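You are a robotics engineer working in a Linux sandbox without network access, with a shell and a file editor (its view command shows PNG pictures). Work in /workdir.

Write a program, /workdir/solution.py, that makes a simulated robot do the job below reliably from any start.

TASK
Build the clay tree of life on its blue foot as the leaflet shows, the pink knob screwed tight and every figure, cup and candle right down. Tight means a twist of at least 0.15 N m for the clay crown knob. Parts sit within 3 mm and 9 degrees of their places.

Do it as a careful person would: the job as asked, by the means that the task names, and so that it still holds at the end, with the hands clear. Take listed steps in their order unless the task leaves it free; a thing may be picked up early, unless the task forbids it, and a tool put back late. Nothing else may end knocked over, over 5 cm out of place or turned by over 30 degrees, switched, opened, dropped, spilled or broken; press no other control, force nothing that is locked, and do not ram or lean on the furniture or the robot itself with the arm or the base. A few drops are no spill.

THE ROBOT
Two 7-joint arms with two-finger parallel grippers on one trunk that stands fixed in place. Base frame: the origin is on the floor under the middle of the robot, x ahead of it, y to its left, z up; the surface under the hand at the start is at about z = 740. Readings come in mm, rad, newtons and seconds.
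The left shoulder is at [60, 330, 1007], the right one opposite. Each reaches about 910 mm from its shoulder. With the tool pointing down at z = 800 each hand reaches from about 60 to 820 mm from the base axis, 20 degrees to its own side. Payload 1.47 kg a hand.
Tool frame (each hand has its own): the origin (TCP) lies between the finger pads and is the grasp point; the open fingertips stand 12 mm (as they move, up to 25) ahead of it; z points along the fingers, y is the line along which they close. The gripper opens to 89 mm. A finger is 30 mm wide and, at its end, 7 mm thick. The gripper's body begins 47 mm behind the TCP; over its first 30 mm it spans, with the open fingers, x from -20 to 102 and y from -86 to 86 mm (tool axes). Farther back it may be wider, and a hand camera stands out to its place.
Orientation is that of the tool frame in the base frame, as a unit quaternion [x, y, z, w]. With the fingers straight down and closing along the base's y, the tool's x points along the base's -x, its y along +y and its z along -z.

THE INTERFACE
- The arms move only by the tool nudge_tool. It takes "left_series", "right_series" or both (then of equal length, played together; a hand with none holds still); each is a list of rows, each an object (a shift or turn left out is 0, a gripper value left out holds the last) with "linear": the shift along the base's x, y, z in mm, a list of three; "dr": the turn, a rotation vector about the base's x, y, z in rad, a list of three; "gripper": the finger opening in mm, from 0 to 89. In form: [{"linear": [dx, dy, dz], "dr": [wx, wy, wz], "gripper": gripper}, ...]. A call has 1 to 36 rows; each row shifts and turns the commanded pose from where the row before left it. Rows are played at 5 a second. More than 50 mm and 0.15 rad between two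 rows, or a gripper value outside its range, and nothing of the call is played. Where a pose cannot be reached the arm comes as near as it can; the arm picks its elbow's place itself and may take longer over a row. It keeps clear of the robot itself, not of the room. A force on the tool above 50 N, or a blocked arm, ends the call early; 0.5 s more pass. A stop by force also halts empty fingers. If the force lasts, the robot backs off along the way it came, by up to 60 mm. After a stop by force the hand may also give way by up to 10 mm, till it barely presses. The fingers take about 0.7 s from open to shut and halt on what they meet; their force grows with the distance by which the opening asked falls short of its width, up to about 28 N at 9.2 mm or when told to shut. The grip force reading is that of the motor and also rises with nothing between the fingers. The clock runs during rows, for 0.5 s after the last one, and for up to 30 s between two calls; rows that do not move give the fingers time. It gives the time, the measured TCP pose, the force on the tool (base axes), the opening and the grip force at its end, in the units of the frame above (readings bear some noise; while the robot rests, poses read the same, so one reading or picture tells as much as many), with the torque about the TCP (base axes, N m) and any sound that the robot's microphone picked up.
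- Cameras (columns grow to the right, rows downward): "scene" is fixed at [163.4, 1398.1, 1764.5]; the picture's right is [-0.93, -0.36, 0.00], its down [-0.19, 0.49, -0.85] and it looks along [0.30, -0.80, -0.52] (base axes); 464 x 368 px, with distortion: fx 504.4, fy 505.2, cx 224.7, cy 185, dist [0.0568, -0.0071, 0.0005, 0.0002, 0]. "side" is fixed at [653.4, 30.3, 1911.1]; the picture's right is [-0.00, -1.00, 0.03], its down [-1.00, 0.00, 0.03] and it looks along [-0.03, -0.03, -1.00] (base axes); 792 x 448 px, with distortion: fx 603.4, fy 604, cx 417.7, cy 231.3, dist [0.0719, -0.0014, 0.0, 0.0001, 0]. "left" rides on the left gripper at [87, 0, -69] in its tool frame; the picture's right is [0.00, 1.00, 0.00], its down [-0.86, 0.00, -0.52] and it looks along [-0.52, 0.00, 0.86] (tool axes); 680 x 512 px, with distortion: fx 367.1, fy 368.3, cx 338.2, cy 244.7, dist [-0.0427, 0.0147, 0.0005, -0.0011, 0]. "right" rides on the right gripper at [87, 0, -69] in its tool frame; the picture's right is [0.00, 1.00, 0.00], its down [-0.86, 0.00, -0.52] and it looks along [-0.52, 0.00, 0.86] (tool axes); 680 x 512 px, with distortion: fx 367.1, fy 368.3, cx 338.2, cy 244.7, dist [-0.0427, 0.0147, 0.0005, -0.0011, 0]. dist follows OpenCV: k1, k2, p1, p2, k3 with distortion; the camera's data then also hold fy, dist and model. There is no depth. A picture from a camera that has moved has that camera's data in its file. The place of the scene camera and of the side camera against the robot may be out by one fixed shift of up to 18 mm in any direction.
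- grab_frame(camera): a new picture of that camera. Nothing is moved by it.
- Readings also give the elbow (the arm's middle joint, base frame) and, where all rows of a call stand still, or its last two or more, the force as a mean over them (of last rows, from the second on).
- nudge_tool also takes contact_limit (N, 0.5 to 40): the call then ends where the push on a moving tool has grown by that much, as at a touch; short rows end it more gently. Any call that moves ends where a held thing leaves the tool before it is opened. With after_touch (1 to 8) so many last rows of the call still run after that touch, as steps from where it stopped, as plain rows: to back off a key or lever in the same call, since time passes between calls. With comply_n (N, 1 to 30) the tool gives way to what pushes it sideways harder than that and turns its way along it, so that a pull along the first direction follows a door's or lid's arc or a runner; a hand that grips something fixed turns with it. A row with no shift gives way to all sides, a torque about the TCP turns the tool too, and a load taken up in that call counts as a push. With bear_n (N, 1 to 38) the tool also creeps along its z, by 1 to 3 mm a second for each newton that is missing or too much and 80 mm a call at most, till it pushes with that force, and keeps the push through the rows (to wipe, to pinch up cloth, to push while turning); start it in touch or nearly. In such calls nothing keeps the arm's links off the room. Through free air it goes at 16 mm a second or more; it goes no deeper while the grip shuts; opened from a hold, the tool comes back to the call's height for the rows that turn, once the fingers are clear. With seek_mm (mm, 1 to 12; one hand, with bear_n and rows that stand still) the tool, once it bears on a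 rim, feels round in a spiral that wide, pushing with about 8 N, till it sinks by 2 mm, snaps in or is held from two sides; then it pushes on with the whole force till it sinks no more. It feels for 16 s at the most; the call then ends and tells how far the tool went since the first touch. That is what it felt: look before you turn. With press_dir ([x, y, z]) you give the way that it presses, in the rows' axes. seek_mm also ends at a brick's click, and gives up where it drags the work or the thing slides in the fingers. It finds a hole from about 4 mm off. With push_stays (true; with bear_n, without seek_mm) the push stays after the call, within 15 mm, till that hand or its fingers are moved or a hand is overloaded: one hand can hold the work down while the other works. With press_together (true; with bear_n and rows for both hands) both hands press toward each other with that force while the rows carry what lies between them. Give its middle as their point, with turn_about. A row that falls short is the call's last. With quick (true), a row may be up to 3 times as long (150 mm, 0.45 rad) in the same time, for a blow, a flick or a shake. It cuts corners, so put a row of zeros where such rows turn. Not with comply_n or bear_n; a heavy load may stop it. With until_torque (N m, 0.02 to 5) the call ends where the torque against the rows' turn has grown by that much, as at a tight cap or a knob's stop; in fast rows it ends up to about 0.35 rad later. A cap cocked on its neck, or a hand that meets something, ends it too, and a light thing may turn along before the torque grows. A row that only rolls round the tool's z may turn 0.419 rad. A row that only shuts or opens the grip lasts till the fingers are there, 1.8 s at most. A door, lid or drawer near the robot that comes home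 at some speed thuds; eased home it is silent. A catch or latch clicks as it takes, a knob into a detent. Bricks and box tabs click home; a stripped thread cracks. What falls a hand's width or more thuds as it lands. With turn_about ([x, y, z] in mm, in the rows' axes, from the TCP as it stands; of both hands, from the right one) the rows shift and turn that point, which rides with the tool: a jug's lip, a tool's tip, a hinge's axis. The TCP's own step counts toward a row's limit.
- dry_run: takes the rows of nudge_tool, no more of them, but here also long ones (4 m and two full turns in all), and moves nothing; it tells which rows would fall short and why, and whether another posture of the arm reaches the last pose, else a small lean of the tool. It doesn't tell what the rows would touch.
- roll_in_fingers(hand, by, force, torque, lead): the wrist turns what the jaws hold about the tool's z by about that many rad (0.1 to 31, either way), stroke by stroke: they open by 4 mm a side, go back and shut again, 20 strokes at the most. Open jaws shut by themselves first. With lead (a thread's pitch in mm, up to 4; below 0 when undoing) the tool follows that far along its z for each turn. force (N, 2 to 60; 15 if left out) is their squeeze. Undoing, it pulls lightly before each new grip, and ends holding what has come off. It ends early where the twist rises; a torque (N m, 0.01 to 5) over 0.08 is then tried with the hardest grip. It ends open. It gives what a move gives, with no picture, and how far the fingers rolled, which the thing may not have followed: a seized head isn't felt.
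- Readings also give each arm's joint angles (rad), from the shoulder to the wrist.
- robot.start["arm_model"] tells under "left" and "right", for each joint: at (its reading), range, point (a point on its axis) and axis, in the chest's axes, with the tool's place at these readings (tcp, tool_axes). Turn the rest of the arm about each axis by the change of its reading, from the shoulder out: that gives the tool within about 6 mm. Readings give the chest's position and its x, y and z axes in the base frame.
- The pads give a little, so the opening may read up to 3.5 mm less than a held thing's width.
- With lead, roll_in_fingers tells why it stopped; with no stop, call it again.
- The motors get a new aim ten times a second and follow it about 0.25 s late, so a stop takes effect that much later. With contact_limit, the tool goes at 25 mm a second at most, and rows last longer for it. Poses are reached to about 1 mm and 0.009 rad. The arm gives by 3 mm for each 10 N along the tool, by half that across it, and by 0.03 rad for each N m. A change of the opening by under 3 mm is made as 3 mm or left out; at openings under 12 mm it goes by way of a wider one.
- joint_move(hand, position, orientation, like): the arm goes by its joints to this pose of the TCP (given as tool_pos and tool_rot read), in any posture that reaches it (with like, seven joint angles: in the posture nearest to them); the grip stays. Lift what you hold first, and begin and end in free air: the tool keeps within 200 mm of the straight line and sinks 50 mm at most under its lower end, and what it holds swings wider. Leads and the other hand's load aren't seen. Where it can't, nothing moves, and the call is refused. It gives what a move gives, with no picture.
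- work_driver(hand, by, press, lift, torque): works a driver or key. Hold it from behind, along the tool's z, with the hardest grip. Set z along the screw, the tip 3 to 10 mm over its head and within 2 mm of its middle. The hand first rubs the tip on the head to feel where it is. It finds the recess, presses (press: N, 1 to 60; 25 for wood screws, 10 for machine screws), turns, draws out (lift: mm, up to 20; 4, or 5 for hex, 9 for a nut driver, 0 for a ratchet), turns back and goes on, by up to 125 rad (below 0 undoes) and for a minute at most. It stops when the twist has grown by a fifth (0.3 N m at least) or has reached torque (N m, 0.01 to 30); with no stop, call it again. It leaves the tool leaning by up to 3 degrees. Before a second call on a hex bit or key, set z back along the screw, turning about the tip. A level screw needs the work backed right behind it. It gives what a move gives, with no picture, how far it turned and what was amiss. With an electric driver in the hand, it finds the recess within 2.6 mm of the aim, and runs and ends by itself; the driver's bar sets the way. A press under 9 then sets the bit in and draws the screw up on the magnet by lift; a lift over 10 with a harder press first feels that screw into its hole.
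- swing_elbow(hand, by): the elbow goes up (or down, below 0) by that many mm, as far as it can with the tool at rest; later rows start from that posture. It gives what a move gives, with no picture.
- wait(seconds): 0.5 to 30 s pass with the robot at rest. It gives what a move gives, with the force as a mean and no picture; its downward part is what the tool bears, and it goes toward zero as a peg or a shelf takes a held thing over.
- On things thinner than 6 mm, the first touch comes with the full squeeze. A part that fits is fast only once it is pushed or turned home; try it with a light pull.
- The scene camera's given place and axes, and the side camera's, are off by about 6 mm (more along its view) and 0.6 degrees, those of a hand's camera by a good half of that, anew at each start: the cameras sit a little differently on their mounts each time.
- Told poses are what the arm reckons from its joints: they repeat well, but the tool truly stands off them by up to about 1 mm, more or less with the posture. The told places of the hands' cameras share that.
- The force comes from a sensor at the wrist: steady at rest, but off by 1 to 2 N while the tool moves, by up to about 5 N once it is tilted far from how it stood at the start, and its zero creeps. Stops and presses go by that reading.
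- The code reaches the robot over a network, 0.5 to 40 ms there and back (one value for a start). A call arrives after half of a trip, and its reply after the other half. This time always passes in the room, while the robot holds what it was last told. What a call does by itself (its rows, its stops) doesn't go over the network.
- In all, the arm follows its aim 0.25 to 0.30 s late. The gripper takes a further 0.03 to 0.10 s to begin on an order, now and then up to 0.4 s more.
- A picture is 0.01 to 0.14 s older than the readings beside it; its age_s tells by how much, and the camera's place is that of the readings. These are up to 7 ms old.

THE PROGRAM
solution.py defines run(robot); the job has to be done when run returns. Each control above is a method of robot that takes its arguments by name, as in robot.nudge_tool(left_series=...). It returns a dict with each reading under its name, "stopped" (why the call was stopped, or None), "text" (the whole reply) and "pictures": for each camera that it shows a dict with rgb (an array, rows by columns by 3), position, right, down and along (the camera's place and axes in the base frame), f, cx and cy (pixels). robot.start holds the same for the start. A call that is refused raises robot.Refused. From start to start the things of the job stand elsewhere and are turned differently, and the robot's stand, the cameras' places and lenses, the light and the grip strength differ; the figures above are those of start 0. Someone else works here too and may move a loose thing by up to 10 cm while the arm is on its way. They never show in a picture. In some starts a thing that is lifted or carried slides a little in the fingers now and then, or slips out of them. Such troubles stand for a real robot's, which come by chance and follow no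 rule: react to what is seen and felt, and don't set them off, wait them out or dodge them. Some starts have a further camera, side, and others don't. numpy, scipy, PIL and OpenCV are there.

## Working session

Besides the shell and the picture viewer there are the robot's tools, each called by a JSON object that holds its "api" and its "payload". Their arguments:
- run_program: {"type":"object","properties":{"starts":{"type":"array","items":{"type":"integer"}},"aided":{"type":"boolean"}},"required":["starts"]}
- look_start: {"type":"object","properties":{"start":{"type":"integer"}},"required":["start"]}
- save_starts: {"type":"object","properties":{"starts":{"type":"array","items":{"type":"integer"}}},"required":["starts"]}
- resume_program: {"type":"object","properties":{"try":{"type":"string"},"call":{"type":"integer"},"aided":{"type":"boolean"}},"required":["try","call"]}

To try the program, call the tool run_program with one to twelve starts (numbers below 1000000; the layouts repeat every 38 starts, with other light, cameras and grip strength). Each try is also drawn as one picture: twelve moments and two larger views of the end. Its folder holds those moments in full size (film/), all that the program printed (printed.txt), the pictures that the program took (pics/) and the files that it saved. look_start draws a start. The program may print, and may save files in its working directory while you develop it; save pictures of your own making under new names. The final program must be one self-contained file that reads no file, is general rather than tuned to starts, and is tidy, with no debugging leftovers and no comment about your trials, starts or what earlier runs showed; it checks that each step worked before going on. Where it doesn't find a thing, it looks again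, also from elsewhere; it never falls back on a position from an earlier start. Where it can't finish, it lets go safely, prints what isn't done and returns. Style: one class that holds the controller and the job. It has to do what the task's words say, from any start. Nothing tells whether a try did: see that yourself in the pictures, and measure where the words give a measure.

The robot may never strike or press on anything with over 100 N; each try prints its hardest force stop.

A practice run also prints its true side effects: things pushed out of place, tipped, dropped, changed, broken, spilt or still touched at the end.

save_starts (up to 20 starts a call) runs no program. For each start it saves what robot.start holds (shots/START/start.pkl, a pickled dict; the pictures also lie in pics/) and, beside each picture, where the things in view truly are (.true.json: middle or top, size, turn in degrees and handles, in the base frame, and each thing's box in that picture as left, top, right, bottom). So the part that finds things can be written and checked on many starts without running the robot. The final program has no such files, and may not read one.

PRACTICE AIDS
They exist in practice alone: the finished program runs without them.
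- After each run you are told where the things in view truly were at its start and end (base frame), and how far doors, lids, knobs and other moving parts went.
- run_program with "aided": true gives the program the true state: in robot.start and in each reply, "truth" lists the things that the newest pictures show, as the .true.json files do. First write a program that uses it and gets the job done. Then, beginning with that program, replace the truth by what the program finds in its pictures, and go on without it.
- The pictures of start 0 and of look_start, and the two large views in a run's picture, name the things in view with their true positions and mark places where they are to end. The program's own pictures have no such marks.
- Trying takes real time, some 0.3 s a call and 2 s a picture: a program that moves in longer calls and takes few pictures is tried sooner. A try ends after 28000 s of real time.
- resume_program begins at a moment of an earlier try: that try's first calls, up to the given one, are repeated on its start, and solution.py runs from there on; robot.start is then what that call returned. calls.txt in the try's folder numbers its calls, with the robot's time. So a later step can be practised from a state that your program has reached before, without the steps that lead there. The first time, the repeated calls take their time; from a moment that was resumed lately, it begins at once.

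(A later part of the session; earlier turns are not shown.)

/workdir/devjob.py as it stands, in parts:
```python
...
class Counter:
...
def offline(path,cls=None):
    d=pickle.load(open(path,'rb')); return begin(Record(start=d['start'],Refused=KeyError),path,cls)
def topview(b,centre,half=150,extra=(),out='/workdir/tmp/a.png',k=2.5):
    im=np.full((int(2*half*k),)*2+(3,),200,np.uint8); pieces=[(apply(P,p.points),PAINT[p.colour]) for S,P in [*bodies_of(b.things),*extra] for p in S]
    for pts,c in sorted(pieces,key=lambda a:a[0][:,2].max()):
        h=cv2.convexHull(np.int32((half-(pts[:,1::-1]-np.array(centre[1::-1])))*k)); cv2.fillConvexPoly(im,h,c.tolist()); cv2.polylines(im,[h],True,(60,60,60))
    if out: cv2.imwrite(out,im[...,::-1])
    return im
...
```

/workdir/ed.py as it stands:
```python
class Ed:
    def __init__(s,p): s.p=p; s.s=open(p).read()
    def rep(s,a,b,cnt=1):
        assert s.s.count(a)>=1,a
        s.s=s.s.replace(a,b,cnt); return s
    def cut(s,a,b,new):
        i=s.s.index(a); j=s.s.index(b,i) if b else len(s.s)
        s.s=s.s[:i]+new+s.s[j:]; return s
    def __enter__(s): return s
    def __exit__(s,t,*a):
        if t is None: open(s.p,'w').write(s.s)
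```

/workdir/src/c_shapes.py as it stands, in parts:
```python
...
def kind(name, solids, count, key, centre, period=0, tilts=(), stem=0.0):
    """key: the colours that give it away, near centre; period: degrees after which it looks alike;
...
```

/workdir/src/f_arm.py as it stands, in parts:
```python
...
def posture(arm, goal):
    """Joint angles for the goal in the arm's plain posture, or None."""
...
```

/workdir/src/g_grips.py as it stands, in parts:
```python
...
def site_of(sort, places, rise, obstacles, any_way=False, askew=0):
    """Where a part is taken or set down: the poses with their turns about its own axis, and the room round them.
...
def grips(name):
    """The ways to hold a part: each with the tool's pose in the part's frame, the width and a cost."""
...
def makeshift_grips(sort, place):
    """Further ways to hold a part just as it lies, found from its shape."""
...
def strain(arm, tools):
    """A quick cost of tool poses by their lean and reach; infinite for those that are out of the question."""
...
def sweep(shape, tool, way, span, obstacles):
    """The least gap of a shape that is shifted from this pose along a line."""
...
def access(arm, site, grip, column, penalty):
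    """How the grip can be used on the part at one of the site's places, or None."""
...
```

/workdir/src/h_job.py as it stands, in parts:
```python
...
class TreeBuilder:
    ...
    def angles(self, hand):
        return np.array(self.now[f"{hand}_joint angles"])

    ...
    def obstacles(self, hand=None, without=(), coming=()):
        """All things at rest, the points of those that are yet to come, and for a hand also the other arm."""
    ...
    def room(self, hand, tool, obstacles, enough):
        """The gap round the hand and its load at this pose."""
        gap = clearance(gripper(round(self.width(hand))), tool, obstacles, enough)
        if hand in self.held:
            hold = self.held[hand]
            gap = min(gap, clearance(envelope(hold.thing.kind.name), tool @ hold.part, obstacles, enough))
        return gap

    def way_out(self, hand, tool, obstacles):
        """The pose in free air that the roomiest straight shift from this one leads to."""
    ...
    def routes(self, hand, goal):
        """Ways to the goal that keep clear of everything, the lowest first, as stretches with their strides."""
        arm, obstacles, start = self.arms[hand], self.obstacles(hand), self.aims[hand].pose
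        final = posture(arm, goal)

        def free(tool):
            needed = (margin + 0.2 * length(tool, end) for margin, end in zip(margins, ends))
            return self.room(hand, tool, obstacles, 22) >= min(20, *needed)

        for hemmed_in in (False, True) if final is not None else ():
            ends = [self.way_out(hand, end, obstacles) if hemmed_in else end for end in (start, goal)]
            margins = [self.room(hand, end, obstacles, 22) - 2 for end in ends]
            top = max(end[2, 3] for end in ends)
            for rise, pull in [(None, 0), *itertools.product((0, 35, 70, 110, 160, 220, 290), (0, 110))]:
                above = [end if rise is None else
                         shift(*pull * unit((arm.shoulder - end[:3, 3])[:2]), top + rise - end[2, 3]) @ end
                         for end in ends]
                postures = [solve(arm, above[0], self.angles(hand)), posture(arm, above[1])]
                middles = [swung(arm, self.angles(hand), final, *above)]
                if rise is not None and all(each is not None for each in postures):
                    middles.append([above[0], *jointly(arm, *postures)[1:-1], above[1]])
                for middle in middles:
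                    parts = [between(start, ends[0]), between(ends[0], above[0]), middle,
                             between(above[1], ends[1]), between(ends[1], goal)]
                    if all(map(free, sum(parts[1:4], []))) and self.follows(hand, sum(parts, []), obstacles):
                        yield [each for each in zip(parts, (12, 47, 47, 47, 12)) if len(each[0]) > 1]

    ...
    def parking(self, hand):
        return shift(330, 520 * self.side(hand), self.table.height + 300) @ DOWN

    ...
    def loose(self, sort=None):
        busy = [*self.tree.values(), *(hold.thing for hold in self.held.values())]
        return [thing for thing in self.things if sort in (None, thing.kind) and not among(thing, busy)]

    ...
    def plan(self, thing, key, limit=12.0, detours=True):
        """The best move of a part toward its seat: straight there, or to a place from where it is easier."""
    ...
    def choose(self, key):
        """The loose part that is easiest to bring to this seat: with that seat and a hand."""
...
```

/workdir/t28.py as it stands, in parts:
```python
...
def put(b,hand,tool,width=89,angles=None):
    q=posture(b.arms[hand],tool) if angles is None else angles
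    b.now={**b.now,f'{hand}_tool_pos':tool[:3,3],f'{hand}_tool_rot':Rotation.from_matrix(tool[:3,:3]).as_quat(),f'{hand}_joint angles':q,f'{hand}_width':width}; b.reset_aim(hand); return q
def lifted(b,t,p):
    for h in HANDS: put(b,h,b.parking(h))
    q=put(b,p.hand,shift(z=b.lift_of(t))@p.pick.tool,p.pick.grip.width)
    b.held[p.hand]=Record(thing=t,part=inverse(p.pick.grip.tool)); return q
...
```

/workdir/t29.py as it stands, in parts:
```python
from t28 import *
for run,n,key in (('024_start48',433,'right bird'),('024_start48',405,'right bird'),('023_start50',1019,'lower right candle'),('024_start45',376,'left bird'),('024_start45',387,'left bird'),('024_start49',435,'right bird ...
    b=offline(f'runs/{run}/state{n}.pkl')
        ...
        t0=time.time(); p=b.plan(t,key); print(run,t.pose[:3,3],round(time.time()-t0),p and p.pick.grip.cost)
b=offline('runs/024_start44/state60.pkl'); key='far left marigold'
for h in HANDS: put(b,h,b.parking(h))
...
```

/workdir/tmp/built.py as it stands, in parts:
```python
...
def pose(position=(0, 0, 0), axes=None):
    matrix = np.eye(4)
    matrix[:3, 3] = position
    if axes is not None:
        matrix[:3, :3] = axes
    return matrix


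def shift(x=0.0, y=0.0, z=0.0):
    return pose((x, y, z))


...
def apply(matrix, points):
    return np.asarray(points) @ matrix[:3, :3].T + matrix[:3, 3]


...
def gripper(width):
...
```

```bash
cd /workdir && cat devjob.py; cat S; cat L
```

```text
# development wrapper round TreeBuilder: logging, checkpoints, overlays
from lib import *
import lib,time,traceback
np.set_printoptions(suppress=True,precision=1,linewidth=170)
LOG=open('log.txt','w',buffering=1) if os.getcwd()!='/workdir' else sys.stdout
def log(*a): print(*a,file=LOG)
lib.print=lambda *a:log('PRINT',*a)
class Counter:
    def __init__(s,robot,n): s.r=robot; s.n=n; s.start=robot.start; s.Refused=robot.Refused; s.truth={}
    def __getattr__(s,name):
        f=getattr(s.r,name)
        def g(**k):
            s.n+=1; t=time.time(); out=f(**k); s.__dict__['wall']=s.__dict__.get('wall',0)+time.time()-t
            if 'sound' in out['text'] or 'heard' in out['text']: log(f'   [{s.n}] SOUND',[l for l in out['text'].split('\n') if 'sound' in l or 'heard' in l])
            if out.get('stopped'): log(f'   [{s.n}] STOP {name}:',out['stopped'])
            if name=='dry_run' and 'short' in out['text']: log(f'   [{s.n}] dry:',out['text'][:230])
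            if name in('joint_move',): log(f'   [{s.n}] {name}',out['text'][:0])
            if 'truth' in out: s.truth=out['truth']
            return out
        return g
def lean(T): return f"{angle(T[:3,2],-Z)*np.sign(T[2,0]+1e-6):.0f}"
def pk(t): return (t.kind.name,t.pose)
class Dev(TreeBuilder):
    PICS=[]; SAMPLES=[]
    def pic(s,v,bodies,tag): s.PICS.append(lab(overlay(v,bodies,pad=30,size=250,flip=False),f'{s.robot.n} {tag}'))
    def dump(s):
        for k in range(0,len(s.PICS),24): sheet(s.PICS[k:k+24],6,f'sheet{k//24}.png')
        if s.PICS: sheet(s.PICS[-24:],6,'last.png')
        pickle.dump(s.SAMPLES,open('samples.pkl','wb'))
    def keep(s,tag,v,bodies): s.SAMPLES.append((tag,dict(rgb=cv2.imencode('.jpg',np.uint8(np.clip(v.rgb,0,255)),[1,97,cv2.IMWRITE_JPEG_SAMPLING_FACTOR,cv2.IMWRITE_JPEG_SAMPLING_FACTOR_444])[1],f=v.f,centre=v.centre,pose=v.pose,fingers=[P for _,P in v.fingers[:2]]),bodies))
    def checkpoint(s,tag):
        ix=lambda t:[i for i,x in enumerate(s.things) if x is t][0]
        d=dict(tight=s.tight,mounts=s.mounts,gains=s.gains,table=s.table,things=[pk(t) for t in s.things],tree={k:ix(t) for k,t in s.tree.items()},aims=s.aims,
               held={h:{**vars(g),'thing':ix(g.thing)} for h,g in s.held.items()},start={k:v for k,v in s.start0.items() if k!='pictures'})
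    def choose(s,key):
        t,k,h=super().choose(key); log(' choose',h,t.pose[:3,3],'tilt',round(angle(t.pose[:3,2],Z))); return t,k,h
    def examine(s,hand,thing):
        P=thing.pose; super().examine(hand,thing); vs=s.lastviews; f=fit(thing.kind,thing.pose,vs,[1e-3]*6,s.bodies([thing]),(2,))
        log(' examine d',centre_of(thing)-apply(P,thing.kind.centre),f'rot{difference(thing.kind,P,thing.pose):.0f} e{f.edges:.2f} c{f.colour:.2f} n{len(vs)}')
    def look_round(s,*a,**k): s.lastviews=super().look_round(*a,**k); return s.lastviews
    def search(s,near):
        if s.parts_missing(): log(' SEARCH',near,s.missing())
        n=len(s.things); super().search(near)
        for t in s.things[n:]: log('  found',t.kind.name,t.pose[:3,3],'tilt',round(angle(t.pose[:3,2],Z)),f'e{t.edges:.2f}')
    def survey(s):
        super().survey(); log('survey missing',s.missing(),'table',s.table.height)
    def advance(s,step):
        if step==s.until: s.checkpoint('STOP before '+step); raise StopIteration
        s.checkpoint(step); super().advance(step)
    until=None
    def recover(s,step):
        try: super().recover(step)
        except Trouble as e: log(' TROUBLE in recover',e); raise
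    def straddle_knob(s,hand,grip):
        h=super().straddle_knob(hand,grip); log(f'  knob at {h:.1f}'); return h
    def tighten(s): super().tighten(); log(' tight',s.tight)
    def let_down(s,hand,spot,yaw): log('  LET DOWN',spot,yaw); super().let_down(hand,spot,yaw)
    def inspect(s): s.checkpoint('inspect'); super().inspect()
    def forget(s,thing): log('  forget',thing.kind.name,thing.pose[:3,3]); super().forget(thing)
    def plan(s,thing,key,limit=12.,detours=None):
        p=super().plan(thing,key,limit,True if detours is None else detours)
        if detours is None and p: log(f' plan {p.hand} w{p.pick.grip.width} pick {lean(p.pick.tool)}/{p.pick.gap:.0f} o{p.pick.opening} place {lean(p.place.tool)}/{p.place.gap:.0f} c{p.cost:.1f}','' if p.rest is None else 'REST ANYWHERE' if p.rest is ANYWHERE else f'REST {p.rest[:3,3]} t{angle(p.rest[:3,2],Z):.0f}')
        return p
    def pick(s,hand,thing,use):
        ok=super().pick(hand,thing,use)
        if abs(s.width(hand)-s.held[hand].width)>1: log(' lifted w',s.width(hand))
        return ok
    def jaws(s,hand,o):
        super().jaws(hand,o)
        if o==0: log('  shut to',s.width(hand),'F',s.force(hand))
    def measure_hold(s,hand,views):
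        g=s.held[hand]; P=g.part; ok=super().measure_hold(hand,views); T=s.tool(hand); k=g.thing.kind
        f=fit(k,T@g.part,views,[1e-3]*6,reaches=(2,))
        log(f'  hold n{len(views)} d',apply(g.part,k.centre)-apply(P,k.centre),'r',np.degrees(rotation_between(P,g.part)),f'e{f.edges:.2f} c{f.colour:.2f}',ok)
        s.pic(views[-1],[(k.solids,T@g.part)],f'{k.name} {len(views)}'); s.keep('hold',views[-1],[(k.name,T@g.part)]); return ok
    def track(s,key,views):
        P=s.tree[key].pose; f=super().track(key,views)
        if (key!='foot' or f.area>2500) and (distance(P,f.pose)>1.5 or length(P,f.pose)>7 or f.edges<.5): log(f'  track {key} d',f.pose[:3,3]-P[:3,3],'r',np.degrees(rotation_between(P,f.pose)),f'e{f.edges:.2f} c{f.colour:.2f} a{f.area:.0f}'); return f
    def lower(s,hand,goal,entry,lowest):
        s.trace=[]; out=super().lower(hand,goal,entry,lowest); F0=s.trace[0][1]
        log(f'  lower left {-99 if out is None else out:.1f} off',s.tool(hand)[:2,3]-goal[:2,3],' '.join(f'{z-goal[2,3]:.0f}:{F-F0}' for z,F in s.trace[1:] if np.linalg.norm(F-F0)>.6)); s.trace=None; return out
    trace=None
    def glide(s,hand,*a,**k):
        super().glide(hand,*a,**k)
        if s.trace is not None: s.trace.append((s.tool(hand)[2,3],s.force(hand)))
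    def amiss(s,key,views):
        out=super().amiss(key,views)
        if out: log(' AMISS',key,len(views)); s.pic(views[-1],bodies_of([s.tree[key]]),'amiss '+key)
        return out
    def look(s,hand):
        T=s.tool(hand); v=super().look(hand)
        if length(T,s.tool(hand))>1: log(f'  settled {distance(T,s.tool(hand)):.1f} {length(T,s.tool(hand)):.1f}')
        return v
    def measure_seated(s,t,key,views):
        f=super().measure_seated(t,key,views); S=s.seat_pose(key)
        log(f' seated {key} d',t.pose[:3,3]-S[:3,3],f'rot{difference(t.kind,S,t.pose):.1f} e{f.edges:.2f} c{f.colour:.2f} a{f.area:.0f}','' if key in s.tree else 'NOT OK'); s.pic(views[-1],bodies_of([t]),key); s.keep('seat',views[-1],[pk(x) for x in s.tree.values()]); return f
def begin(robot,path=None,cls=None):
    cls=cls or Dev
    if not path:
        b=cls(Counter(robot,0)); b.start0=robot.start; return b
    d=pickle.load(open(path,'rb')); n=int(os.path.basename(path)[5:-4])
    c=Counter(robot,n); c.start={**d['start'],**robot.start,'arm_model':d['start']['arm_model']}
    b=cls(c); b.start0=d['start']; b.mounts,b.gains,b.table,b.aims=d['mounts'],d['gains'],d['table'],d['aims']
    b.things=[Record(kind=KINDS[n],pose=P) for n,P in d['things']]; b.tree={k:b.things[i] for k,i in d['tree'].items()}
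    b.tight=d.get('tight','knob' in b.tree)
    b.held={h:Record(**{**g,'thing':b.things[g['thing']]}) for h,g in d['held'].items()}
    return b
def steps(b,until=None,whole=False):
    b.until=until
    try:
        if whole: b.build()
        else:
            b.work()
            if not b.to_do(): b.inspect(); b.work()
            for h in HANDS: b.park(h)
        b.checkpoint(f'END todo {b.to_do()}')
    except StopIteration: pass
    except Exception: log(traceback.format_exc()[-1200:])
    b.dump()
def offline(path,cls=None):
    d=pickle.load(open(path,'rb')); return begin(Record(start=d['start'],Refused=KeyError),path,cls)
def topview(b,centre,half=150,extra=(),out='/workdir/tmp/a.png',k=2.5):
    im=np.full((int(2*half*k),)*2+(3,),200,np.uint8); pieces=[(apply(P,p.points),PAINT[p.colour]) for S,P in [*bodies_of(b.things),*extra] for p in S]
    for pts,c in sorted(pieces,key=lambda a:a[0][:,2].max()):
        h=cv2.convexHull(np.int32((half-(pts[:,1::-1]-np.array(centre[1::-1])))*k)); cv2.fillConvexPoly(im,h,c.tolist()); cv2.polylines(im,[h],True,(60,60,60))
    if out: cv2.imwrite(out,im[...,::-1])
    return im
def layout(S):
    b=offline('runs/013_start0/state42.pkl'); b.tree={}
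    b.things=[Record(kind=KINDS[n],pose=P) for n,P in pickle.load(open(f'tmp/det{S}.pkl','rb'))]; b.plant(); f=b.tree['foot'].pose
    b.table.corners=np.float32([[f[0,3]+x,f[1,3]+y] for x,y in((-254,-644),(462,-644),(462,644),(-254,644))]); b.table.backdrop=backdrop(b.table); return b
def survey_views(run):
    """the survey views of a run, rebuilt from its pictures and first checkpoint"""
    import json; from PIL import Image
    st=sorted(glob.glob(f'{run}/state*.pkl'),key=lambda p:int(p.split('state')[-1][:-4]))[0]; b=offline(st); V=[]
    for hand in HANDS:
        for k,n in enumerate([n for n in sorted(glob.glob(f'{run}/pics/*_{hand}.json')) if '000_' not in n][:7]):
            j=json.load(open(n)); j['rgb']=np.array(Image.open(n[:-4]+'png').convert('RGB')); C=camera_pose(j)
            s0=b.start0; j0=json.load(open(f'{run}/pics/000_{hand}.json')); T0=pose(s0[hand+'_tool_pos'],Rotation.from_quat(s0[hand+'_tool_rot']).as_matrix())
            T=C@inverse(camera_pose(j0))@T0
            V.append(make_view(j,C@b.mounts[hand],b.gains[hand],finger_bodies(T,35 if k==6 else 88.7)))
    return b,V
#!/bin/bash
# short summary of the logs of run $1 (default newest)
r=${1:-$(ls /workdir/runs | tail -1 | cut -c1-3)}
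for d in /workdir/runs/${r}*; do echo "## $(basename $d)"; python3 - $d/log.txt <<'P'
import sys,re
step='';shown=None;last=None
for l in open(sys.argv[1]):
    l=l.rstrip()
    if l.startswith('=='):
        step=re.sub(r'cpu\S+ wall\S+ |== | t\d+','',l)
        if 'END' in l: print(l[:110])
        continue
    if re.search(r'PRINT|AMISS|left -99|NOT OK|SEARCH|STOP|REST|Error|SOUND|LET|forget|found|File|lifted|missing \{.+\}',l) and not re.search('twist at the wrist rose|torque grew',l):
        if l==last: continue
        last=l
        if shown!=step: print(' ',step); shown=step
        print('    ',l.strip()[:140])
P
done
#!/bin/bash
# print the log of the newest run (or run number $1), from line pattern $2
d=$(ls -d /workdir/runs/${1:-}* | tail -1); echo $d; cat $d/log.txt
```

```bash
cd /workdir && cat t28.py && cat > t38.py <<'E'
from t28 import *
b=offline('runs/024_start44/state60.pkl'); key='far left marigold'
for h in HANDS: put(b,h,b.parking(h))
t,_,h=b.choose(key); p=b.plan(t,key); q=lifted(b,t,p); goal=shift(z=SEATS[key].entry+45)@p.place.tool; ob=b.obstacles(p.hand); hand=p.hand; arm=b.arms[hand]
print(hand,np.round(goal,2),b.aims[hand].pose.round(2))
e=b.way_out(hand,goal,ob); print('out',e[:3,3]-goal[:3,3],b.room(hand,e,ob,22),posture(arm,e))
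s=b.way_out(hand,b.aims[hand].pose,ob); print('start out',s[:3,3]-b.aims[hand].pose[:3,3],b.room(hand,s,ob,22),b.angles(hand))
for z in range(0,300,30): print(z,posture(arm,shift(z=z)@goal),b.room(hand,shift(z=z)@goal,ob,22))
E
time python3 t38.py; sed -n 1,202p src/f_arm.py
```

```text
from devjob import *
import devjob
def put(b,hand,tool,width=89,angles=None):
    q=posture(b.arms[hand],tool) if angles is None else angles
    b.now={**b.now,f'{hand}_tool_pos':tool[:3,3],f'{hand}_tool_rot':Rotation.from_matrix(tool[:3,:3]).as_quat(),f'{hand}_joint angles':q,f'{hand}_width':width}; b.reset_aim(hand); return q
def lifted(b,t,p):
    for h in HANDS: put(b,h,b.parking(h))
    q=put(b,p.hand,shift(z=b.lift_of(t))@p.pick.tool,p.pick.grip.width)
    b.held[p.hand]=Record(thing=t,part=inverse(p.pick.grip.tool)); return q
if __name__=='__main__':
  for run,n,key,hand in (('023_start84',306,'left bird','left'),('023_start52',840,'sun','left')):
    b=offline(f'runs/{run}/state{n}.pkl')
    for h in HANDS: put(b,h,b.parking(h))
    t,_,h=b.choose(key); p=b.plan(t,key); q=lifted(b,t,p); goal=shift(z=SEATS[key].entry+45)@p.place.tool; arm=b.arms[p.hand]
    q2=posture(arm,goal); print(run,key,p.hand,lean(p.pick.tool),lean(p.place.tool),q.round(2).tolist(),q2.round(2).tolist(),'routes',len(list(itertools.islice(b.routes(p.hand,goal),4))))
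    print('  limits',arm.low.round(2).tolist(),arm.high.round(2).tolist(), 'goal',goal[:3,3])
    ob=b.obstacles(p.hand); start=b.aims[p.hand].pose
    for rise in (0,70,160):
        top=max(start[2,3],goal[2,3])+rise; ab=[shift(z=top-e[2,3])@e for e in (start,goal)]
        path=between(start,ab[0])+swung(arm,q,q2,*ab)+between(ab[1],goal); a=q; msg='ok'
        for i,T in enumerate(path):
            a2=solve(arm,T,a)
            if a2 is None: msg=f'IK fails at {i}/{len(path)} q={a.round(2).tolist()}'; break
            a=a2
            if limb_clearance(arm,a,ob)<10: msg=f'limb at {i}/{len(path)}'; break
        print('  rise',rise,msg,'room',round(min(b.room(p.hand,T,ob,22) for T in path[3:]),1))
 choose right [ 714.6 -205.1  752.4] tilt 0
 plan right w33 pick -10/10 o45 place -10/7 c0.4 
right [[ -0.3   1.    0.  588.4]
 [  0.9   0.3  -0.2 -58.8]
 [ -0.2  -0.   -1.  861.7]
 [  0.    0.    0.    1. ]] [[  -0.7    0.7    0.1  712.9]
 [   0.7    0.7   -0.1 -203.2]
 [  -0.2    0.    -1.   810.7]
 [   0.     0.     0.     1. ]]
out [-3.2 12.  20.5] 21.200802 [ 0.6  0.5 -0.1  1.5 -0.2  1.1 -1.2]
start out [0. 0. 0.] 22 [ 0.3  0.8 -0.1  1.4 -0.1  0.9 -2. ]
0 [ 0.6  0.6 -0.1  1.6 -0.2  1.1 -1.2] 13.427006
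30 [ 0.6  0.5 -0.1  1.6 -0.2  1.1 -1.2] 15.120477
60 [ 0.6  0.5 -0.1  1.5 -0.2  1.2 -1.2] 15.984677
90 [ 0.6  0.5 -0.1  1.4 -0.1  1.3 -1.3] 22
120 [ 0.6  0.5 -0.1  1.4 -0.1  1.3 -1.3] 22
150 [ 0.6  0.5 -0.1  1.3 -0.1  1.4 -1.3] 22
180 [ 0.6  0.5 -0.1  1.2 -0.1  1.5 -1.3] 22
210 [ 0.6  0.5 -0.1  1.1 -0.1  1.6 -1.3] 22
240 [ 0.6  0.5 -0.1  0.9 -0.1  1.7 -1.3] 22
270 [ 0.6  0.7 -0.1  0.6 -0.1  1.9 -1.3] 22
# ---------------------------------------------------------------- the arms

DOWN = pose(axes=np.diag([1.0, -1.0, -1.0]))
LENS = np.array([87.0, 0, -69])


def eye_pose(point, azimuth, tilt, span):
    """The tool's pose at which its camera looks at the point from this far."""
    return pose(point) @ turn(Z, azimuth) @ turn(Y, -tilt) @ DOWN @ pose(span * unit((0.52, 0, -0.855)) - LENS)


def arm_model(start, hand):
    chest = pose(start["chest position"], np.transpose(start["chest axes"]))
    model = start["arm_model"][hand]
    axes = Rotation.from_matrix(np.transpose(model["tool_axes"])).as_matrix()
    low, high = np.transpose(model["range"])
    return Record(at=np.array(model["at"]), low=low + 0.08, high=high - 0.08, points=apply(chest, model["point"]),
                  axes=np.array([unit(chest[:3, :3] @ axis) for axis in model["axis"]]),
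                  tool=chest @ pose(model["tcp"], axes), shoulder=apply(chest, model["point"][0]))


def forward(arm, angles):
    """The tool's pose and each joint's point and axis at these joint angles."""
    axes, offset = np.eye(3), np.zeros(3)
    points, pivots = np.empty((2, 7, 3))
    for k, change in enumerate(angles - arm.at):
        points[k], pivots[k] = axes @ arm.points[k] + offset, axes @ arm.axes[k]
        axes = axes @ spin(arm.axes[k] * change)
        offset = points[k] - axes @ arm.points[k]
    return pose(offset, axes) @ arm.tool, points, pivots


def solve(arm, goal, angles):
    """Joint angles near the given ones, with the elbow up, that bring the tool to the goal; or None."""
    angles = np.clip(angles, arm.low, arm.high)
    for attempt in range(30):
        tool, points, pivots = forward(arm, angles)
        error = np.r_[(goal[:3, 3] - tool[:3, 3]) / 300, cv2.Rodrigues(goal[:3, :3] @ tool[:3, :3].T)[0].ravel()]
        if error @ error < 4e-6:
            return angles
        slopes = np.r_[np.cross(pivots, tool[:3, 3] - points).T / 300, pivots.T]
        drift = np.array([0, 0, -0.2 * angles[2] * (attempt < 8), 0, 0, 0, 0])
        step = drift + slopes.T @ np.linalg.solve(slopes @ slopes.T + 2e-3 * np.eye(6), error - slopes @ drift)
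        angles = np.clip(angles + step * min(1, 0.5 / np.abs(step).max()), arm.low, arm.high)
    return None


def posture(arm, goal):
    """Joint angles for the goal in the arm's plain posture, or None."""
    wrist = apply(goal, (0, 0, -247)) - arm.shoulder
    if np.linalg.norm(wrist) > 722:
        return None
    stretch = np.clip(np.linalg.norm(wrist) / 720, 0.4, 0.95)
    angles = np.array([np.radians(heading(wrist)) * np.sign(arm.axes[0, 2]), 2.2 * stretch - 1.4, 0,
                       3.5 - 2.6 * stretch, 0, 1.0, 0])
    tool = forward(arm, angles)[0]
    twist = heading(goal[:3, :3].T @ aligning(tool[:3, 2], goal[:3, 2])[:3, :3] @ tool[:3, 0])
    angles[6] = -np.radians(twist) * np.sign(arm.axes[6] @ arm.tool[:3, 2])
    return solve(arm, goal, angles)


# ---------------------------------------------------------------- room to move

def hull(solids):
    """The solids' face planes side by side, for quick gaps."""
    most = max(len(piece.offsets) for piece in solids)
    planes = np.array([np.resize(np.column_stack([piece.normals, piece.offsets]), (most, 4)) for piece in solids])
    corners = np.concatenate([piece.points for piece in solids])
    return Record(planes=np.float32(planes), outermost=corners[ConvexHull(corners).vertices], solids=solids,
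                  middle=(corners.min(0) + corners.max(0)) / 2, half=np.ptp(corners, axis=0) / 2)


def gaps(shape, points):
    """At least how far each point lies outside the shape."""
    heights = shape.planes[..., :3].reshape(-1, 3) @ np.float32(points).T + shape.planes[..., 3].reshape(-1, 1)
    return heights.reshape(*shape.planes.shape[:2], -1).max(1).min(0)


@functools.cache
def gripper(width):
    tip, half = finger_reach(width), width / 2
    finger = [rounded(16, tip - 41.3, tip, 3.9, half, half + 6.9),
              box((-8.2, 8.2), (half + 6.9, half + 13.8), (tip - 50, tip - 9.4)),
              box((-15, 15), (half + 3, half + 19), (tip - 39,)) + box((-15, 15), (14, 45), (-85,))
              + box((-7, 7), (half + 39,), (tip - 58, tip - 68))]
    trunk = [box((-22, 29), (-52, 52), (-45,)) + box((-38, 38), (-52, 52), (-150,)),
             slab([(30, -130), (30, -117), (82, -87), (87, -96)], -6, 6),
             slab([(73, -78), (87, -99), (112, -85), (98, -63)], -14, 14),
             box((-58, -25), (-17, 17), (-119, -80)), box((-10, 10), (-54, 54), (-174, -154)),
             lathe([(38, -150), (38, -297)], 8)]
    return hull([solid("dark", points, turn(Z, side)) for points in finger for side in (0, 180)]
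                + [solid("white", points) for points in trunk])


@functools.cache
def gripper_skin(width):
    return np.concatenate([skin(gripper(width).solids[:4], 2.5), skin(gripper(width).solids[4:], 7)])


@functools.cache
def envelope(name):
    """A slightly coarse hull of a part, for carrying it past other things."""
    sort = KINDS[name]
    normals = spread_directions(40)
    piece = Record(normals=normals, offsets=-(sort.corners @ normals.T).max(0),
                   points=sort.corners[ConvexHull(sort.corners).vertices])
    return hull([piece])


def cloud(points, floor=-np.inf):
    """Points to keep clear of, sorted into small cubes, over a level floor."""
    points = np.concatenate([*points, np.full((1, 3), 1e4)])
    points = points[points[:, 2] > floor + 1]
    cube = np.unique(np.floor(points / 14).astype(int) @ (1, 1000, 1000000), return_inverse=True)[1]
    counts, points = np.bincount(cube), points[np.argsort(cube)]
    starts = np.cumsum(counts) - counts
    low, high = np.minimum.reduceat(points, starts), np.maximum.reduceat(points, starts)
    return Record(points=points, starts=starts, counts=counts, centres=(low + high) / 2,
                  radii=np.linalg.norm(high - low, axis=1) / 2, floor=floor)


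def cropped(obstacles, middle, radius):
    near = np.linalg.norm(obstacles.centres - middle, axis=1) < radius
    return Record(**{**vars(obstacles), **{name: getattr(obstacles, name)[near]
                                           for name in ("starts", "counts", "centres", "radii")}})


def floor_gap(height):
    """What a height over the table is worth as a gap: the table is known better than the things on it."""
    return np.minimum(4 * height - 5, height + 5)


def clearance(shape, place, obstacles, enough):
    """The gap between a posed shape and the obstacles, up to enough."""
    back = inverse(place)
    gap = min(enough, floor_gap((shape.outermost @ place[2, :3]).min() + place[2, 3] - obstacles.floor))
    centres = apply(back, obstacles.centres)
    near = np.flatnonzero((np.abs(centres - shape.middle) < shape.half + gap + 12).all(1))
    if len(near):
        rough = gaps(shape, centres[near])
        gap = min(gap, (rough + obstacles.radii[near]).min())
        near = near[rough - obstacles.radii[near] < gap]
    if len(near):
        counts = obstacles.counts[near]
        members = np.repeat(obstacles.starts[near] - np.cumsum(counts) + counts, counts) + np.arange(counts.sum())
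        gap = min(gap, gaps(shape, apply(back, obstacles.points[members])).min())
    return gap


def limb_points(arm, angles):
    """Points along the forearm and wrist, each within 52 mm of the arm's skin."""
    tool, joints, _ = forward(arm, angles)
    return np.concatenate([np.linspace(joints[3], joints[5], 10), np.linspace(joints[5], apply(tool, (0, 0, -247)), 3)])


def limb_clearance(arm, angles, obstacles):
    limb = limb_points(arm, angles)
    points = obstacles.centres[obstacles.centres[:, 2] > limb[:, 2].min() - 110]
    return min(cdist(points, limb).min() - 10, limb[:, 2].min() - obstacles.floor) - 52


# ---------------------------------------------------------------- paths

def length(a, b):
    """The size of a move in mm, with a turn counted by the row's limits."""
    return max(distance(a, b), 330 * np.linalg.norm(rotation_between(a, b)))


def between(start, end):
    count = int(np.ceil(length(start, end) / 20 - 1e-3))
    return [start] + [blend(start, end, k / count) for k in range(1, count + 1)]


def swung(arm, first, last, start, end):
    """A straight move that rolls the hand the way round that its wrist can go."""
    lean = aligning(start[:3, 2], end[:3, 2])
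    roll = heading((lean @ start)[:3, :3].T @ end[:3, 0])
    unrolled = solve(arm, end @ turn(Z, -roll), first)
    if unrolled is None:
        unrolled = first
    needed = np.degrees(last[6] - unrolled[6]) * np.sign(arm.axes[6] @ arm.tool[:3, 2])
    roll = needed + wrap(roll - needed)
    upright = end @ turn(Z, -roll)
    count = int(np.ceil(max(distance(start, end), 5.8 * (abs(roll) + angle(start[:3, 2], end[:3, 2]))) / 20 - 1e-3))
    return [start] + [blend(start, upright, k / count) @ turn(Z, roll * k / count) for k in range(1, count + 1)]


def jointly(arm, first, last):
    """The tool's way when all joints turn evenly from one posture to another."""
    return [forward(arm, angles)[0] for angles in np.linspace(first, last, int(np.abs(last - first).max() / 0.04) + 2)]


def eased(path, stride):
    """Poses along the path, one for each row, that start and end slowly."""
    along = np.cumsum([0] + [length(a, b) + 1e-6 for a, b in zip(path, path[1:])])
    pace = [1.0]
    while sum(pace) * stride < along[-1] * 1.02 or len(pace) < min(3, along[-1] / 6):
        count = len(pace) + 1
        pace = [min(1, 0.4 * (k + 1), 0.4 * (count - k)) for k in range(count)]
    places = np.interp(np.cumsum(pace) / sum(pace) * along[-1], along, np.arange(len(path)))
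    return [blend(path[int(min(place, len(path) - 2))], path[int(min(place, len(path) - 2)) + 1],
                  place - int(min(place, len(path) - 2))) for place in places]
real	0m5.274s
user	0m8.570s
sys	0m0.147s
```

```bash
cd /workdir && python3 - <<'E'
from ed import Ed
with Ed('src/h_job.py') as e:
    e.rep("return self.room(hand, tool, obstacles, 22) >= min(20, *needed)","return self.room(hand, tool, obstacles, 22) >= min(berth, *needed)")
    e.rep("for hemmed_in in (False, True) if final is not None else ():","for berth, hemmed_in in itertools.product((20, 10), (False, True)) if final is not None else ():")
E
cat > t39.py <<'E'
from t28 import *
b=offline('runs/024_start44/state60.pkl'); key='far left marigold'
for h in HANDS: put(b,h,b.parking(h))
t,_,h=b.choose(key); p=b.plan(t,key); q=lifted(b,t,p); goal=shift(z=SEATS[key].entry+45)@p.place.tool; ob=b.obstacles(p.hand)
t0=time.time(); r=next(b.routes(p.hand,goal),None); print(r and len(r),time.time()-t0)
b=offline('runs/024_start48/state433.pkl'); key='right bird'
for h in HANDS: put(b,h,b.parking(h))
for t in b.loose(SEATS[key].kind):
    print(t.pose.round(2)); 
    ob=b.obstacles(without=[t]); print('min dist to obstacles',cKDTree(ob.points).query(apply(t.pose,t.kind.skin))[0].min(), apply(t.pose,t.kind.skin)[:,2].min(),apply(t.pose,t.kind.skin)[:,2].max())
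    ex=makeshift_grips(t.kind,t.pose); print(len(ex))
    st=site_of(t.kind,[t.pose],30,ob)
    for h in HANDS:
        n=collections.Counter()
        for g in ex+grips('bird'):
            tool=t.pose@g.tool
            if not np.isfinite(strain(b.arms[h],tool)): n['strain']+=1; continue
            if sweep(gripper(g.width),tool,Z,30,st.nearby)<1: n['sweep']+=1; continue
            n['ok' if access(b.arms[h],st,g,0,0) else 'access']+=1
        print(h,n)
    topview(b,t.pose[:3,3],120,k=3)
for t in b.things:
    if t.kind.name=='leaflet': print(t.pose.round(2))
E
time python3 t39.py; cat src/c_shapes.py | sed -n 1,169p
```

```text
 choose right [ 714.6 -205.1  752.4] tilt 0
 plan right w33 pick -10/10 o45 place -10/7 c0.4 
3 1.232790231704712
[[  0.1  -0.8  -0.7 743. ]
 [ -1.   -0.   -0.1 296.8]
 [  0.    0.7  -0.8 768.7]
 [  0.    0.    0.    1. ]]
min dist to obstacles 0.2616188076780109 740.2679847970733 779.8061372041692
455
left Counter({'strain': 3160, 'sweep': 877, 'access': 6})
right Counter({'strain': 4043})
[[  1.   -0.1  -0.  729.4]
 [  0.1   1.   -0.  410.7]
 [  0.    0.    1.  739.6]
 [  0.    0.    0.    1. ]]


# ---------------------------------------------------------------- the parts
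# A part's z points up as it sits in the tree; its origin is on the face that it sits on.

PEG = 13.0
RACK_TOP = 22.0
CANDLE_HOLE = 16.0


def barrel_profile(end, belly, height):
    shoulder = end + 0.75 * (belly - end)
    return [(end, 0), (shoulder, height / 4), (belly, height / 2), (shoulder, height * 3 / 4), (end, height)]


def barrel(colour, end, belly, height):
    return solid(colour, lathe(barrel_profile(end, belly, height)))


def bead_shape(colour, end, belly, height):
    """A barrel with a bore, put together from wedges."""
    rings = np.reshape(lathe(barrel_profile(end, belly, height) + [(8.2, 0), (8.2, height)]), (7, 24, 3))
    return [solid(colour, [*rings[:5].take((k, k + 1, k + 2), 1, mode="wrap").reshape(-1, 3),
                           *rings[5:].take((k, k + 2), 1, mode="wrap").reshape(-1, 3)]) for k in range(0, 24, 2)]


def peg():
    return solid("dark", lathe([(2.2, -PEG), (3.4, 2 - PEG), (3.4, 0)], 16))


def socket(bottom, top, at):
    return solid("yellow", lathe([(8.85, bottom), (8.85, top)]), at)


def foot_shape():
    return [solid("blue", lathe([(74.85, 0), (74.85, 14.8), (70, 19.7)], 48)),
            solid("green", lathe([(33.7, 19.7), (21, 27)], 32)),
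            solid("green", lathe([(21, 27), (20, 35.8)], 32)),
            solid("dark", box((-4.95, 4.95), (-4.95, 4.95), (35.8, 143.6))
                  + box((-3.1, 3.1), (-3.1, 3.1), (148.8,))),
            solid("dark", lathe([(2.9, 148.8), (2.9, 160.4), (1.7, 161.9)], 12)),
            *(socket(19.7, 35, shift(x, y)) for x in (-39, 39) for y in (-39, 39))]


def bough_shape(span, top, leafy):
    solids = [barrel("green", 19.2, 22.3, 23.9)]
    for side in (turn(Z, 0), turn(Z, 180)):
        elbow = np.vstack([egg(8.75) + (span - 4.8, 0, 12), egg(8.75) + (span, 0, 17.5)])
        solids += [solid("green", lathe([(8.75, 18), (8.75, span - 4.8)]), side @ shift(z=12) @ turn(Y, 90)),
                   solid("green", elbow, side),
                   solid("green", lathe([(8.65, 17.5), (8.65, top - 17.3)]), side @ shift(span)),
                   socket(top - 17.3, top, side @ shift(span))]
        if leafy:
            leaf = slab([(0, -2), (5.6, 3), (8, 10.8), (0, 25.7), (-8, 10.8), (-5.6, 3)], -2.3, 2.3)
            solids += [socket(20, 37.1, side @ shift(95)),
                       solid("green", leaf, side @ shift(44.6, 0, 20.8) @ turn(Y, -8.4)),
                       solid("green", leaf, side @ shift(61.2, 0, 20.8) @ turn(Y, 26.5))]
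    return solids


def marigold_shape():
    petal = [point for r, z in ((16.2, 9), (17.3, 17.9), (12.7, 21.1))
             for point in ((0, 0, z), (r, 0, z), (0.836 * r, 0.224 * r, z), (0.836 * r, -0.224 * r, z))]
    return [peg(), solid("orange", lathe([(7.1, 0), (8, 6.6)], 16)),
            solid("orange", lathe([(9.7, 6.6), (13.9, 9)], 12)),
            solid("orange", lathe([(6.8, 21), (4.8, 23.7), (1, 24.9)], 12)),
            *(solid("orange", petal, turn(Z, 30 * k)) for k in range(12))]


def bird_shape():
    wing = [(6.3, 16.7), (-0.1, 20.9), (-8.6, 17.2), (-0.4, 12.6)]
    return [peg(), solid("yellow", lathe([(7.45, 0), (5.2, 7.65)], 16)),
            solid("teal", egg((9.4, 10, 14)), shift(0, 0, 16.7) @ turn(Y, 74.3) @ turn(Z, 90)),
            solid("teal", egg(6.55), shift(8.8, 0, 29.2)),
            solid("orange", lathe([(1.95, 15.1), (0.3, 20.6)], 8), shift(z=29.2) @ turn(Y, 90)),
            solid("pink", slab([(-9.4, 22.9), (-14.2, 33.5), (-19.6, 27.5), (-12.6, 18.3)], -3.1, 3.1)),
            solid("yellow", slab(wing, 9.4, 10.5)), solid("yellow", slab(wing, -9.4, -10.5))]


def sun_shape():
    middle = shift(z=33)
    return [peg(), solid("yellow", lathe([(9, 0), (6.2, 14)], 16)),
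            solid("yellow", lathe([(9, -5.5), (18, -4), (18, 4), (9, 5.5)]), middle @ turn(X, 90)),
            *(solid("orange", slab([(-6, 17.5), (6, 17.5), (0, 28.4)], -3.05, 3.05), middle @ turn(Y, 30 * k))
              for k in range(-5, 6))]


def cup_shape():
    return [peg(), solid("blue", lathe([(8, 0), (17.8, 4.7), (17.8, 7.8)])),
            solid("white", lathe([(12.45, 7.8), (12.35, 22.9)]))]


def candle_shape(colour, length):
    return [solid(colour, lathe([(6.85, 0), (6.85, length - 5.5), (2.6, length)]))]


def leaflet_shape():
    return [solid("white", box((0, 2), (-210, 210), (0, 300)), shift(z=5) @ turn(Y, 30)),
            solid("white", box((2, 150), (-210, 210), (0, 4)))]


def finger_reach(width):
    """How far the fingertips stand ahead of the TCP at this opening."""
    return np.sqrt(55 ** 2 - (width / 2 - 9) ** 2) - 30.04


def rounded(half, back, front, radius, near, far):
    arc = np.linspace(0, np.pi / 2, 4)
    return slab([(side * (half - radius + radius * np.cos(a)), z + way * radius * (np.sin(a) - 1))
                 for side in (-1, 1) for z, way in ((back, -1), (front, 1)) for a in arc], near, far)


FINGER = [solid("dark", rounded(15, -38.3, -1.5, 3.1, 0, 2)),
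          solid("dark", rounded(16, -41.3, 0, 3.9, 2, 6.85)),
          solid("dark", rounded(8.1, -50, -9.4, 3.8, 6.85, 13.7)),
          solid("dark", lathe([(6, -13.5), (6, 13.5)], 12), shift(0, 10.8, -46) @ turn(Y, 90))]
KNUCKLE = [solid("dark", box((-15, 15), (3, 22), (-42,)) + box((-15, 15), (-2, 45), (-75,)))]


def finger_places(tool, width):
    return [tool @ turn(Z, side) @ shift(0, width / 2, finger_reach(width)) for side in (0, 180)]


def finger_bodies(tool, width):
    return [(FINGER + KNUCKLE, place) for place in finger_places(tool, width)]


def skin(solids, spacing):
    """Points spread over the outside of the solids."""
    points = []
    for piece in solids:
        for a, b, c in piece.points[ConvexHull(piece.points).simplices]:
            count = int(np.linalg.norm([b - a, c - b, a - c], axis=1).max() / spacing * 1.5) + 1
            u, v = np.triu_indices(count + 1)
            points.append(a + np.outer(u / count, b - a) + np.outer(1 - v / count, c - a))
    points = np.concatenate(points)
    points = points[np.unique(np.round(points / spacing), axis=0, return_index=True)[1]]
    for piece in solids:
        points = points[(points @ piece.normals.T + piece.offsets).max(1) > -0.5]
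    return points


def kind(name, solids, count, key, centre, period=0, tilts=(), stem=0.0):
    """key: the colours that give it away, near centre; period: degrees after which it looks alike;
    tilts: about how it may lie; stem: how deep it stands in a hole."""
    corners = np.concatenate([piece.points for piece in solids])
    size = np.linalg.norm(corners - centre, axis=1).max()
    return Record(name=name, solids=solids, count=count, key=[COLOURS.index(c) for c in key],
                  centre=np.array(centre, float), period=period, tilts=tilts, loose=bool(tilts), stem=stem,
                  corners=corners, size=size, looks={},
                  skin=skin(solids, 2.5 if size < 60 else 4 if size < 200 else 12))


KINDS = {each.name: each for each in (
    kind("foot", foot_shape(), 1, ["blue", "green"], (0, 0, 20), 90),
    kind("rack", [solid("rack", box((-110, 110), (-70, 70), (0, RACK_TOP)))], 2, ["rack"], (0, 0, 22), 180),
    kind("leaflet", leaflet_shape(), 1, ["white"], (40, 0, 70), 360),
    kind("wide bough", bough_shape(145, 49.1, True), 1, ["green"], (0, 0, 22), 180),
    kind("narrow bough", bough_shape(57, 47.3, False), 1, ["green"], (0, 0, 22), 180),
    kind("short bead", bead_shape("red", 18.3, 21, 21.8), 1, ["red"], (0, 0, 11), 0, (0, 90)),
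    kind("tall bead", bead_shape("purple", 18.3, 21, 43.7), 1, ["purple"], (0, 0, 22), 0, (0, 90)),
    kind("knob", [barrel("pink", 15.7, 17.6, 17.9), solid("pink", lathe([(10.8, 17.9), (10.8, 33.3)]))],
         1, ["pink"], (0, 0, 14), 0, (0, 90, 108, 180)),
    kind("marigold", marigold_shape(), 4, ["orange"], (0, 0, 14), 30, (0, 61, 84, 120, 162, 180), PEG),
    kind("bird", bird_shape(), 2, ["teal"], (2, 0, 19), 360, (0, 60, 82, 105, 135, 165), PEG),
    kind("sun", sun_shape(), 1, ["yellow"], (0, 0, 31), 180, (0, 65, 93, 180), PEG),
    kind("cup", cup_shape(), 4, ["blue", "white"], (0, 0, 11), 0, (0, 49, 80, 109, 180), PEG),
    kind("long candle", candle_shape("yellow", 75), 2, ["yellow"], (0, 0, 40), 0, (0, 90), CANDLE_HOLE),
    kind("short candle", candle_shape("red", 55), 2, ["red"], (0, 0, 30), 0, (0, 90), CANDLE_HOLE))}
real	0m7.955s
user	0m10.923s
sys	0m0.110s
```

View /workdir/tmp/a.png

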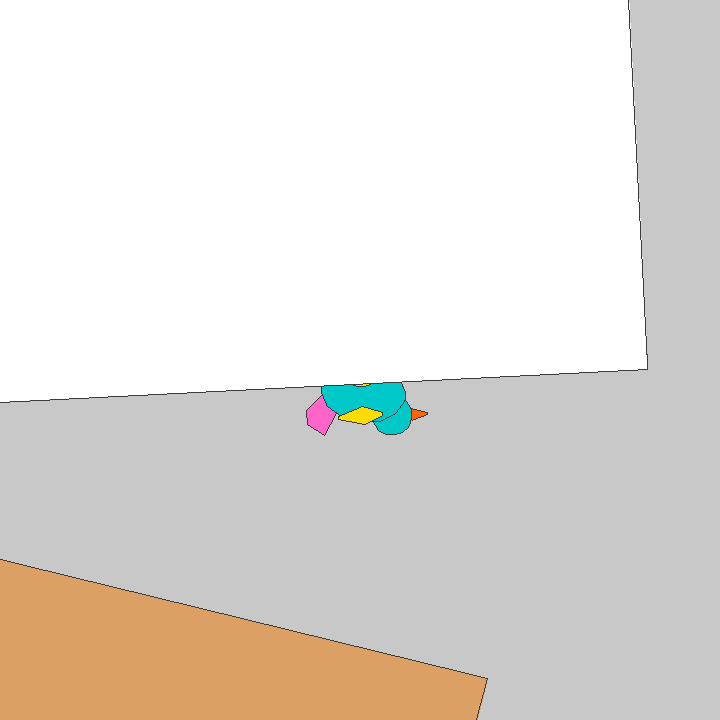

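```bash
cd /workdir && cat both.sh && time ./both.sh 2>&1 | tail -40
```

```text
export OMP_NUM_THREADS=1 OPENBLAS_NUM_THREADS=1; (python3 t8.py 0 2 8 9 12 14 > tmp/o1.txt 2>&1 & python3 t8.py 20 21 28 30 31 35 > tmp/o2.txt 2>&1; wait); cat tmp/o1.txt tmp/o2.txt; python3 -c "
import cv2,numpy as np
cv2.imwrite('tmp/a.png',np.vstack([cv2.imread('tmp/a0.png'),cv2.imread('tmp/a20.png')]))"
bash: line 107: ./both.sh: Permission denied
real	0m0.003s
user	0m0.003s
sys	0m0.001s
```

```bash
cd /workdir && time bash both.sh 2>&1 | tail -40
```

```text
0 time 37 24 missing []
2 time 34 24 missing []
8 time 36 24 missing []
9 time 36 24 missing []
12 time 35 24 missing []
14 time 34 24 missing []
20 time 35 24 missing []
21 time 35 24 missing []
28 time 32 24 missing []
30 time 35 24 missing []
31 time 34 24 missing []
35 time 34 24 missing []
real	3m34.761s
user	6m53.750s
sys	0m0.832s
```

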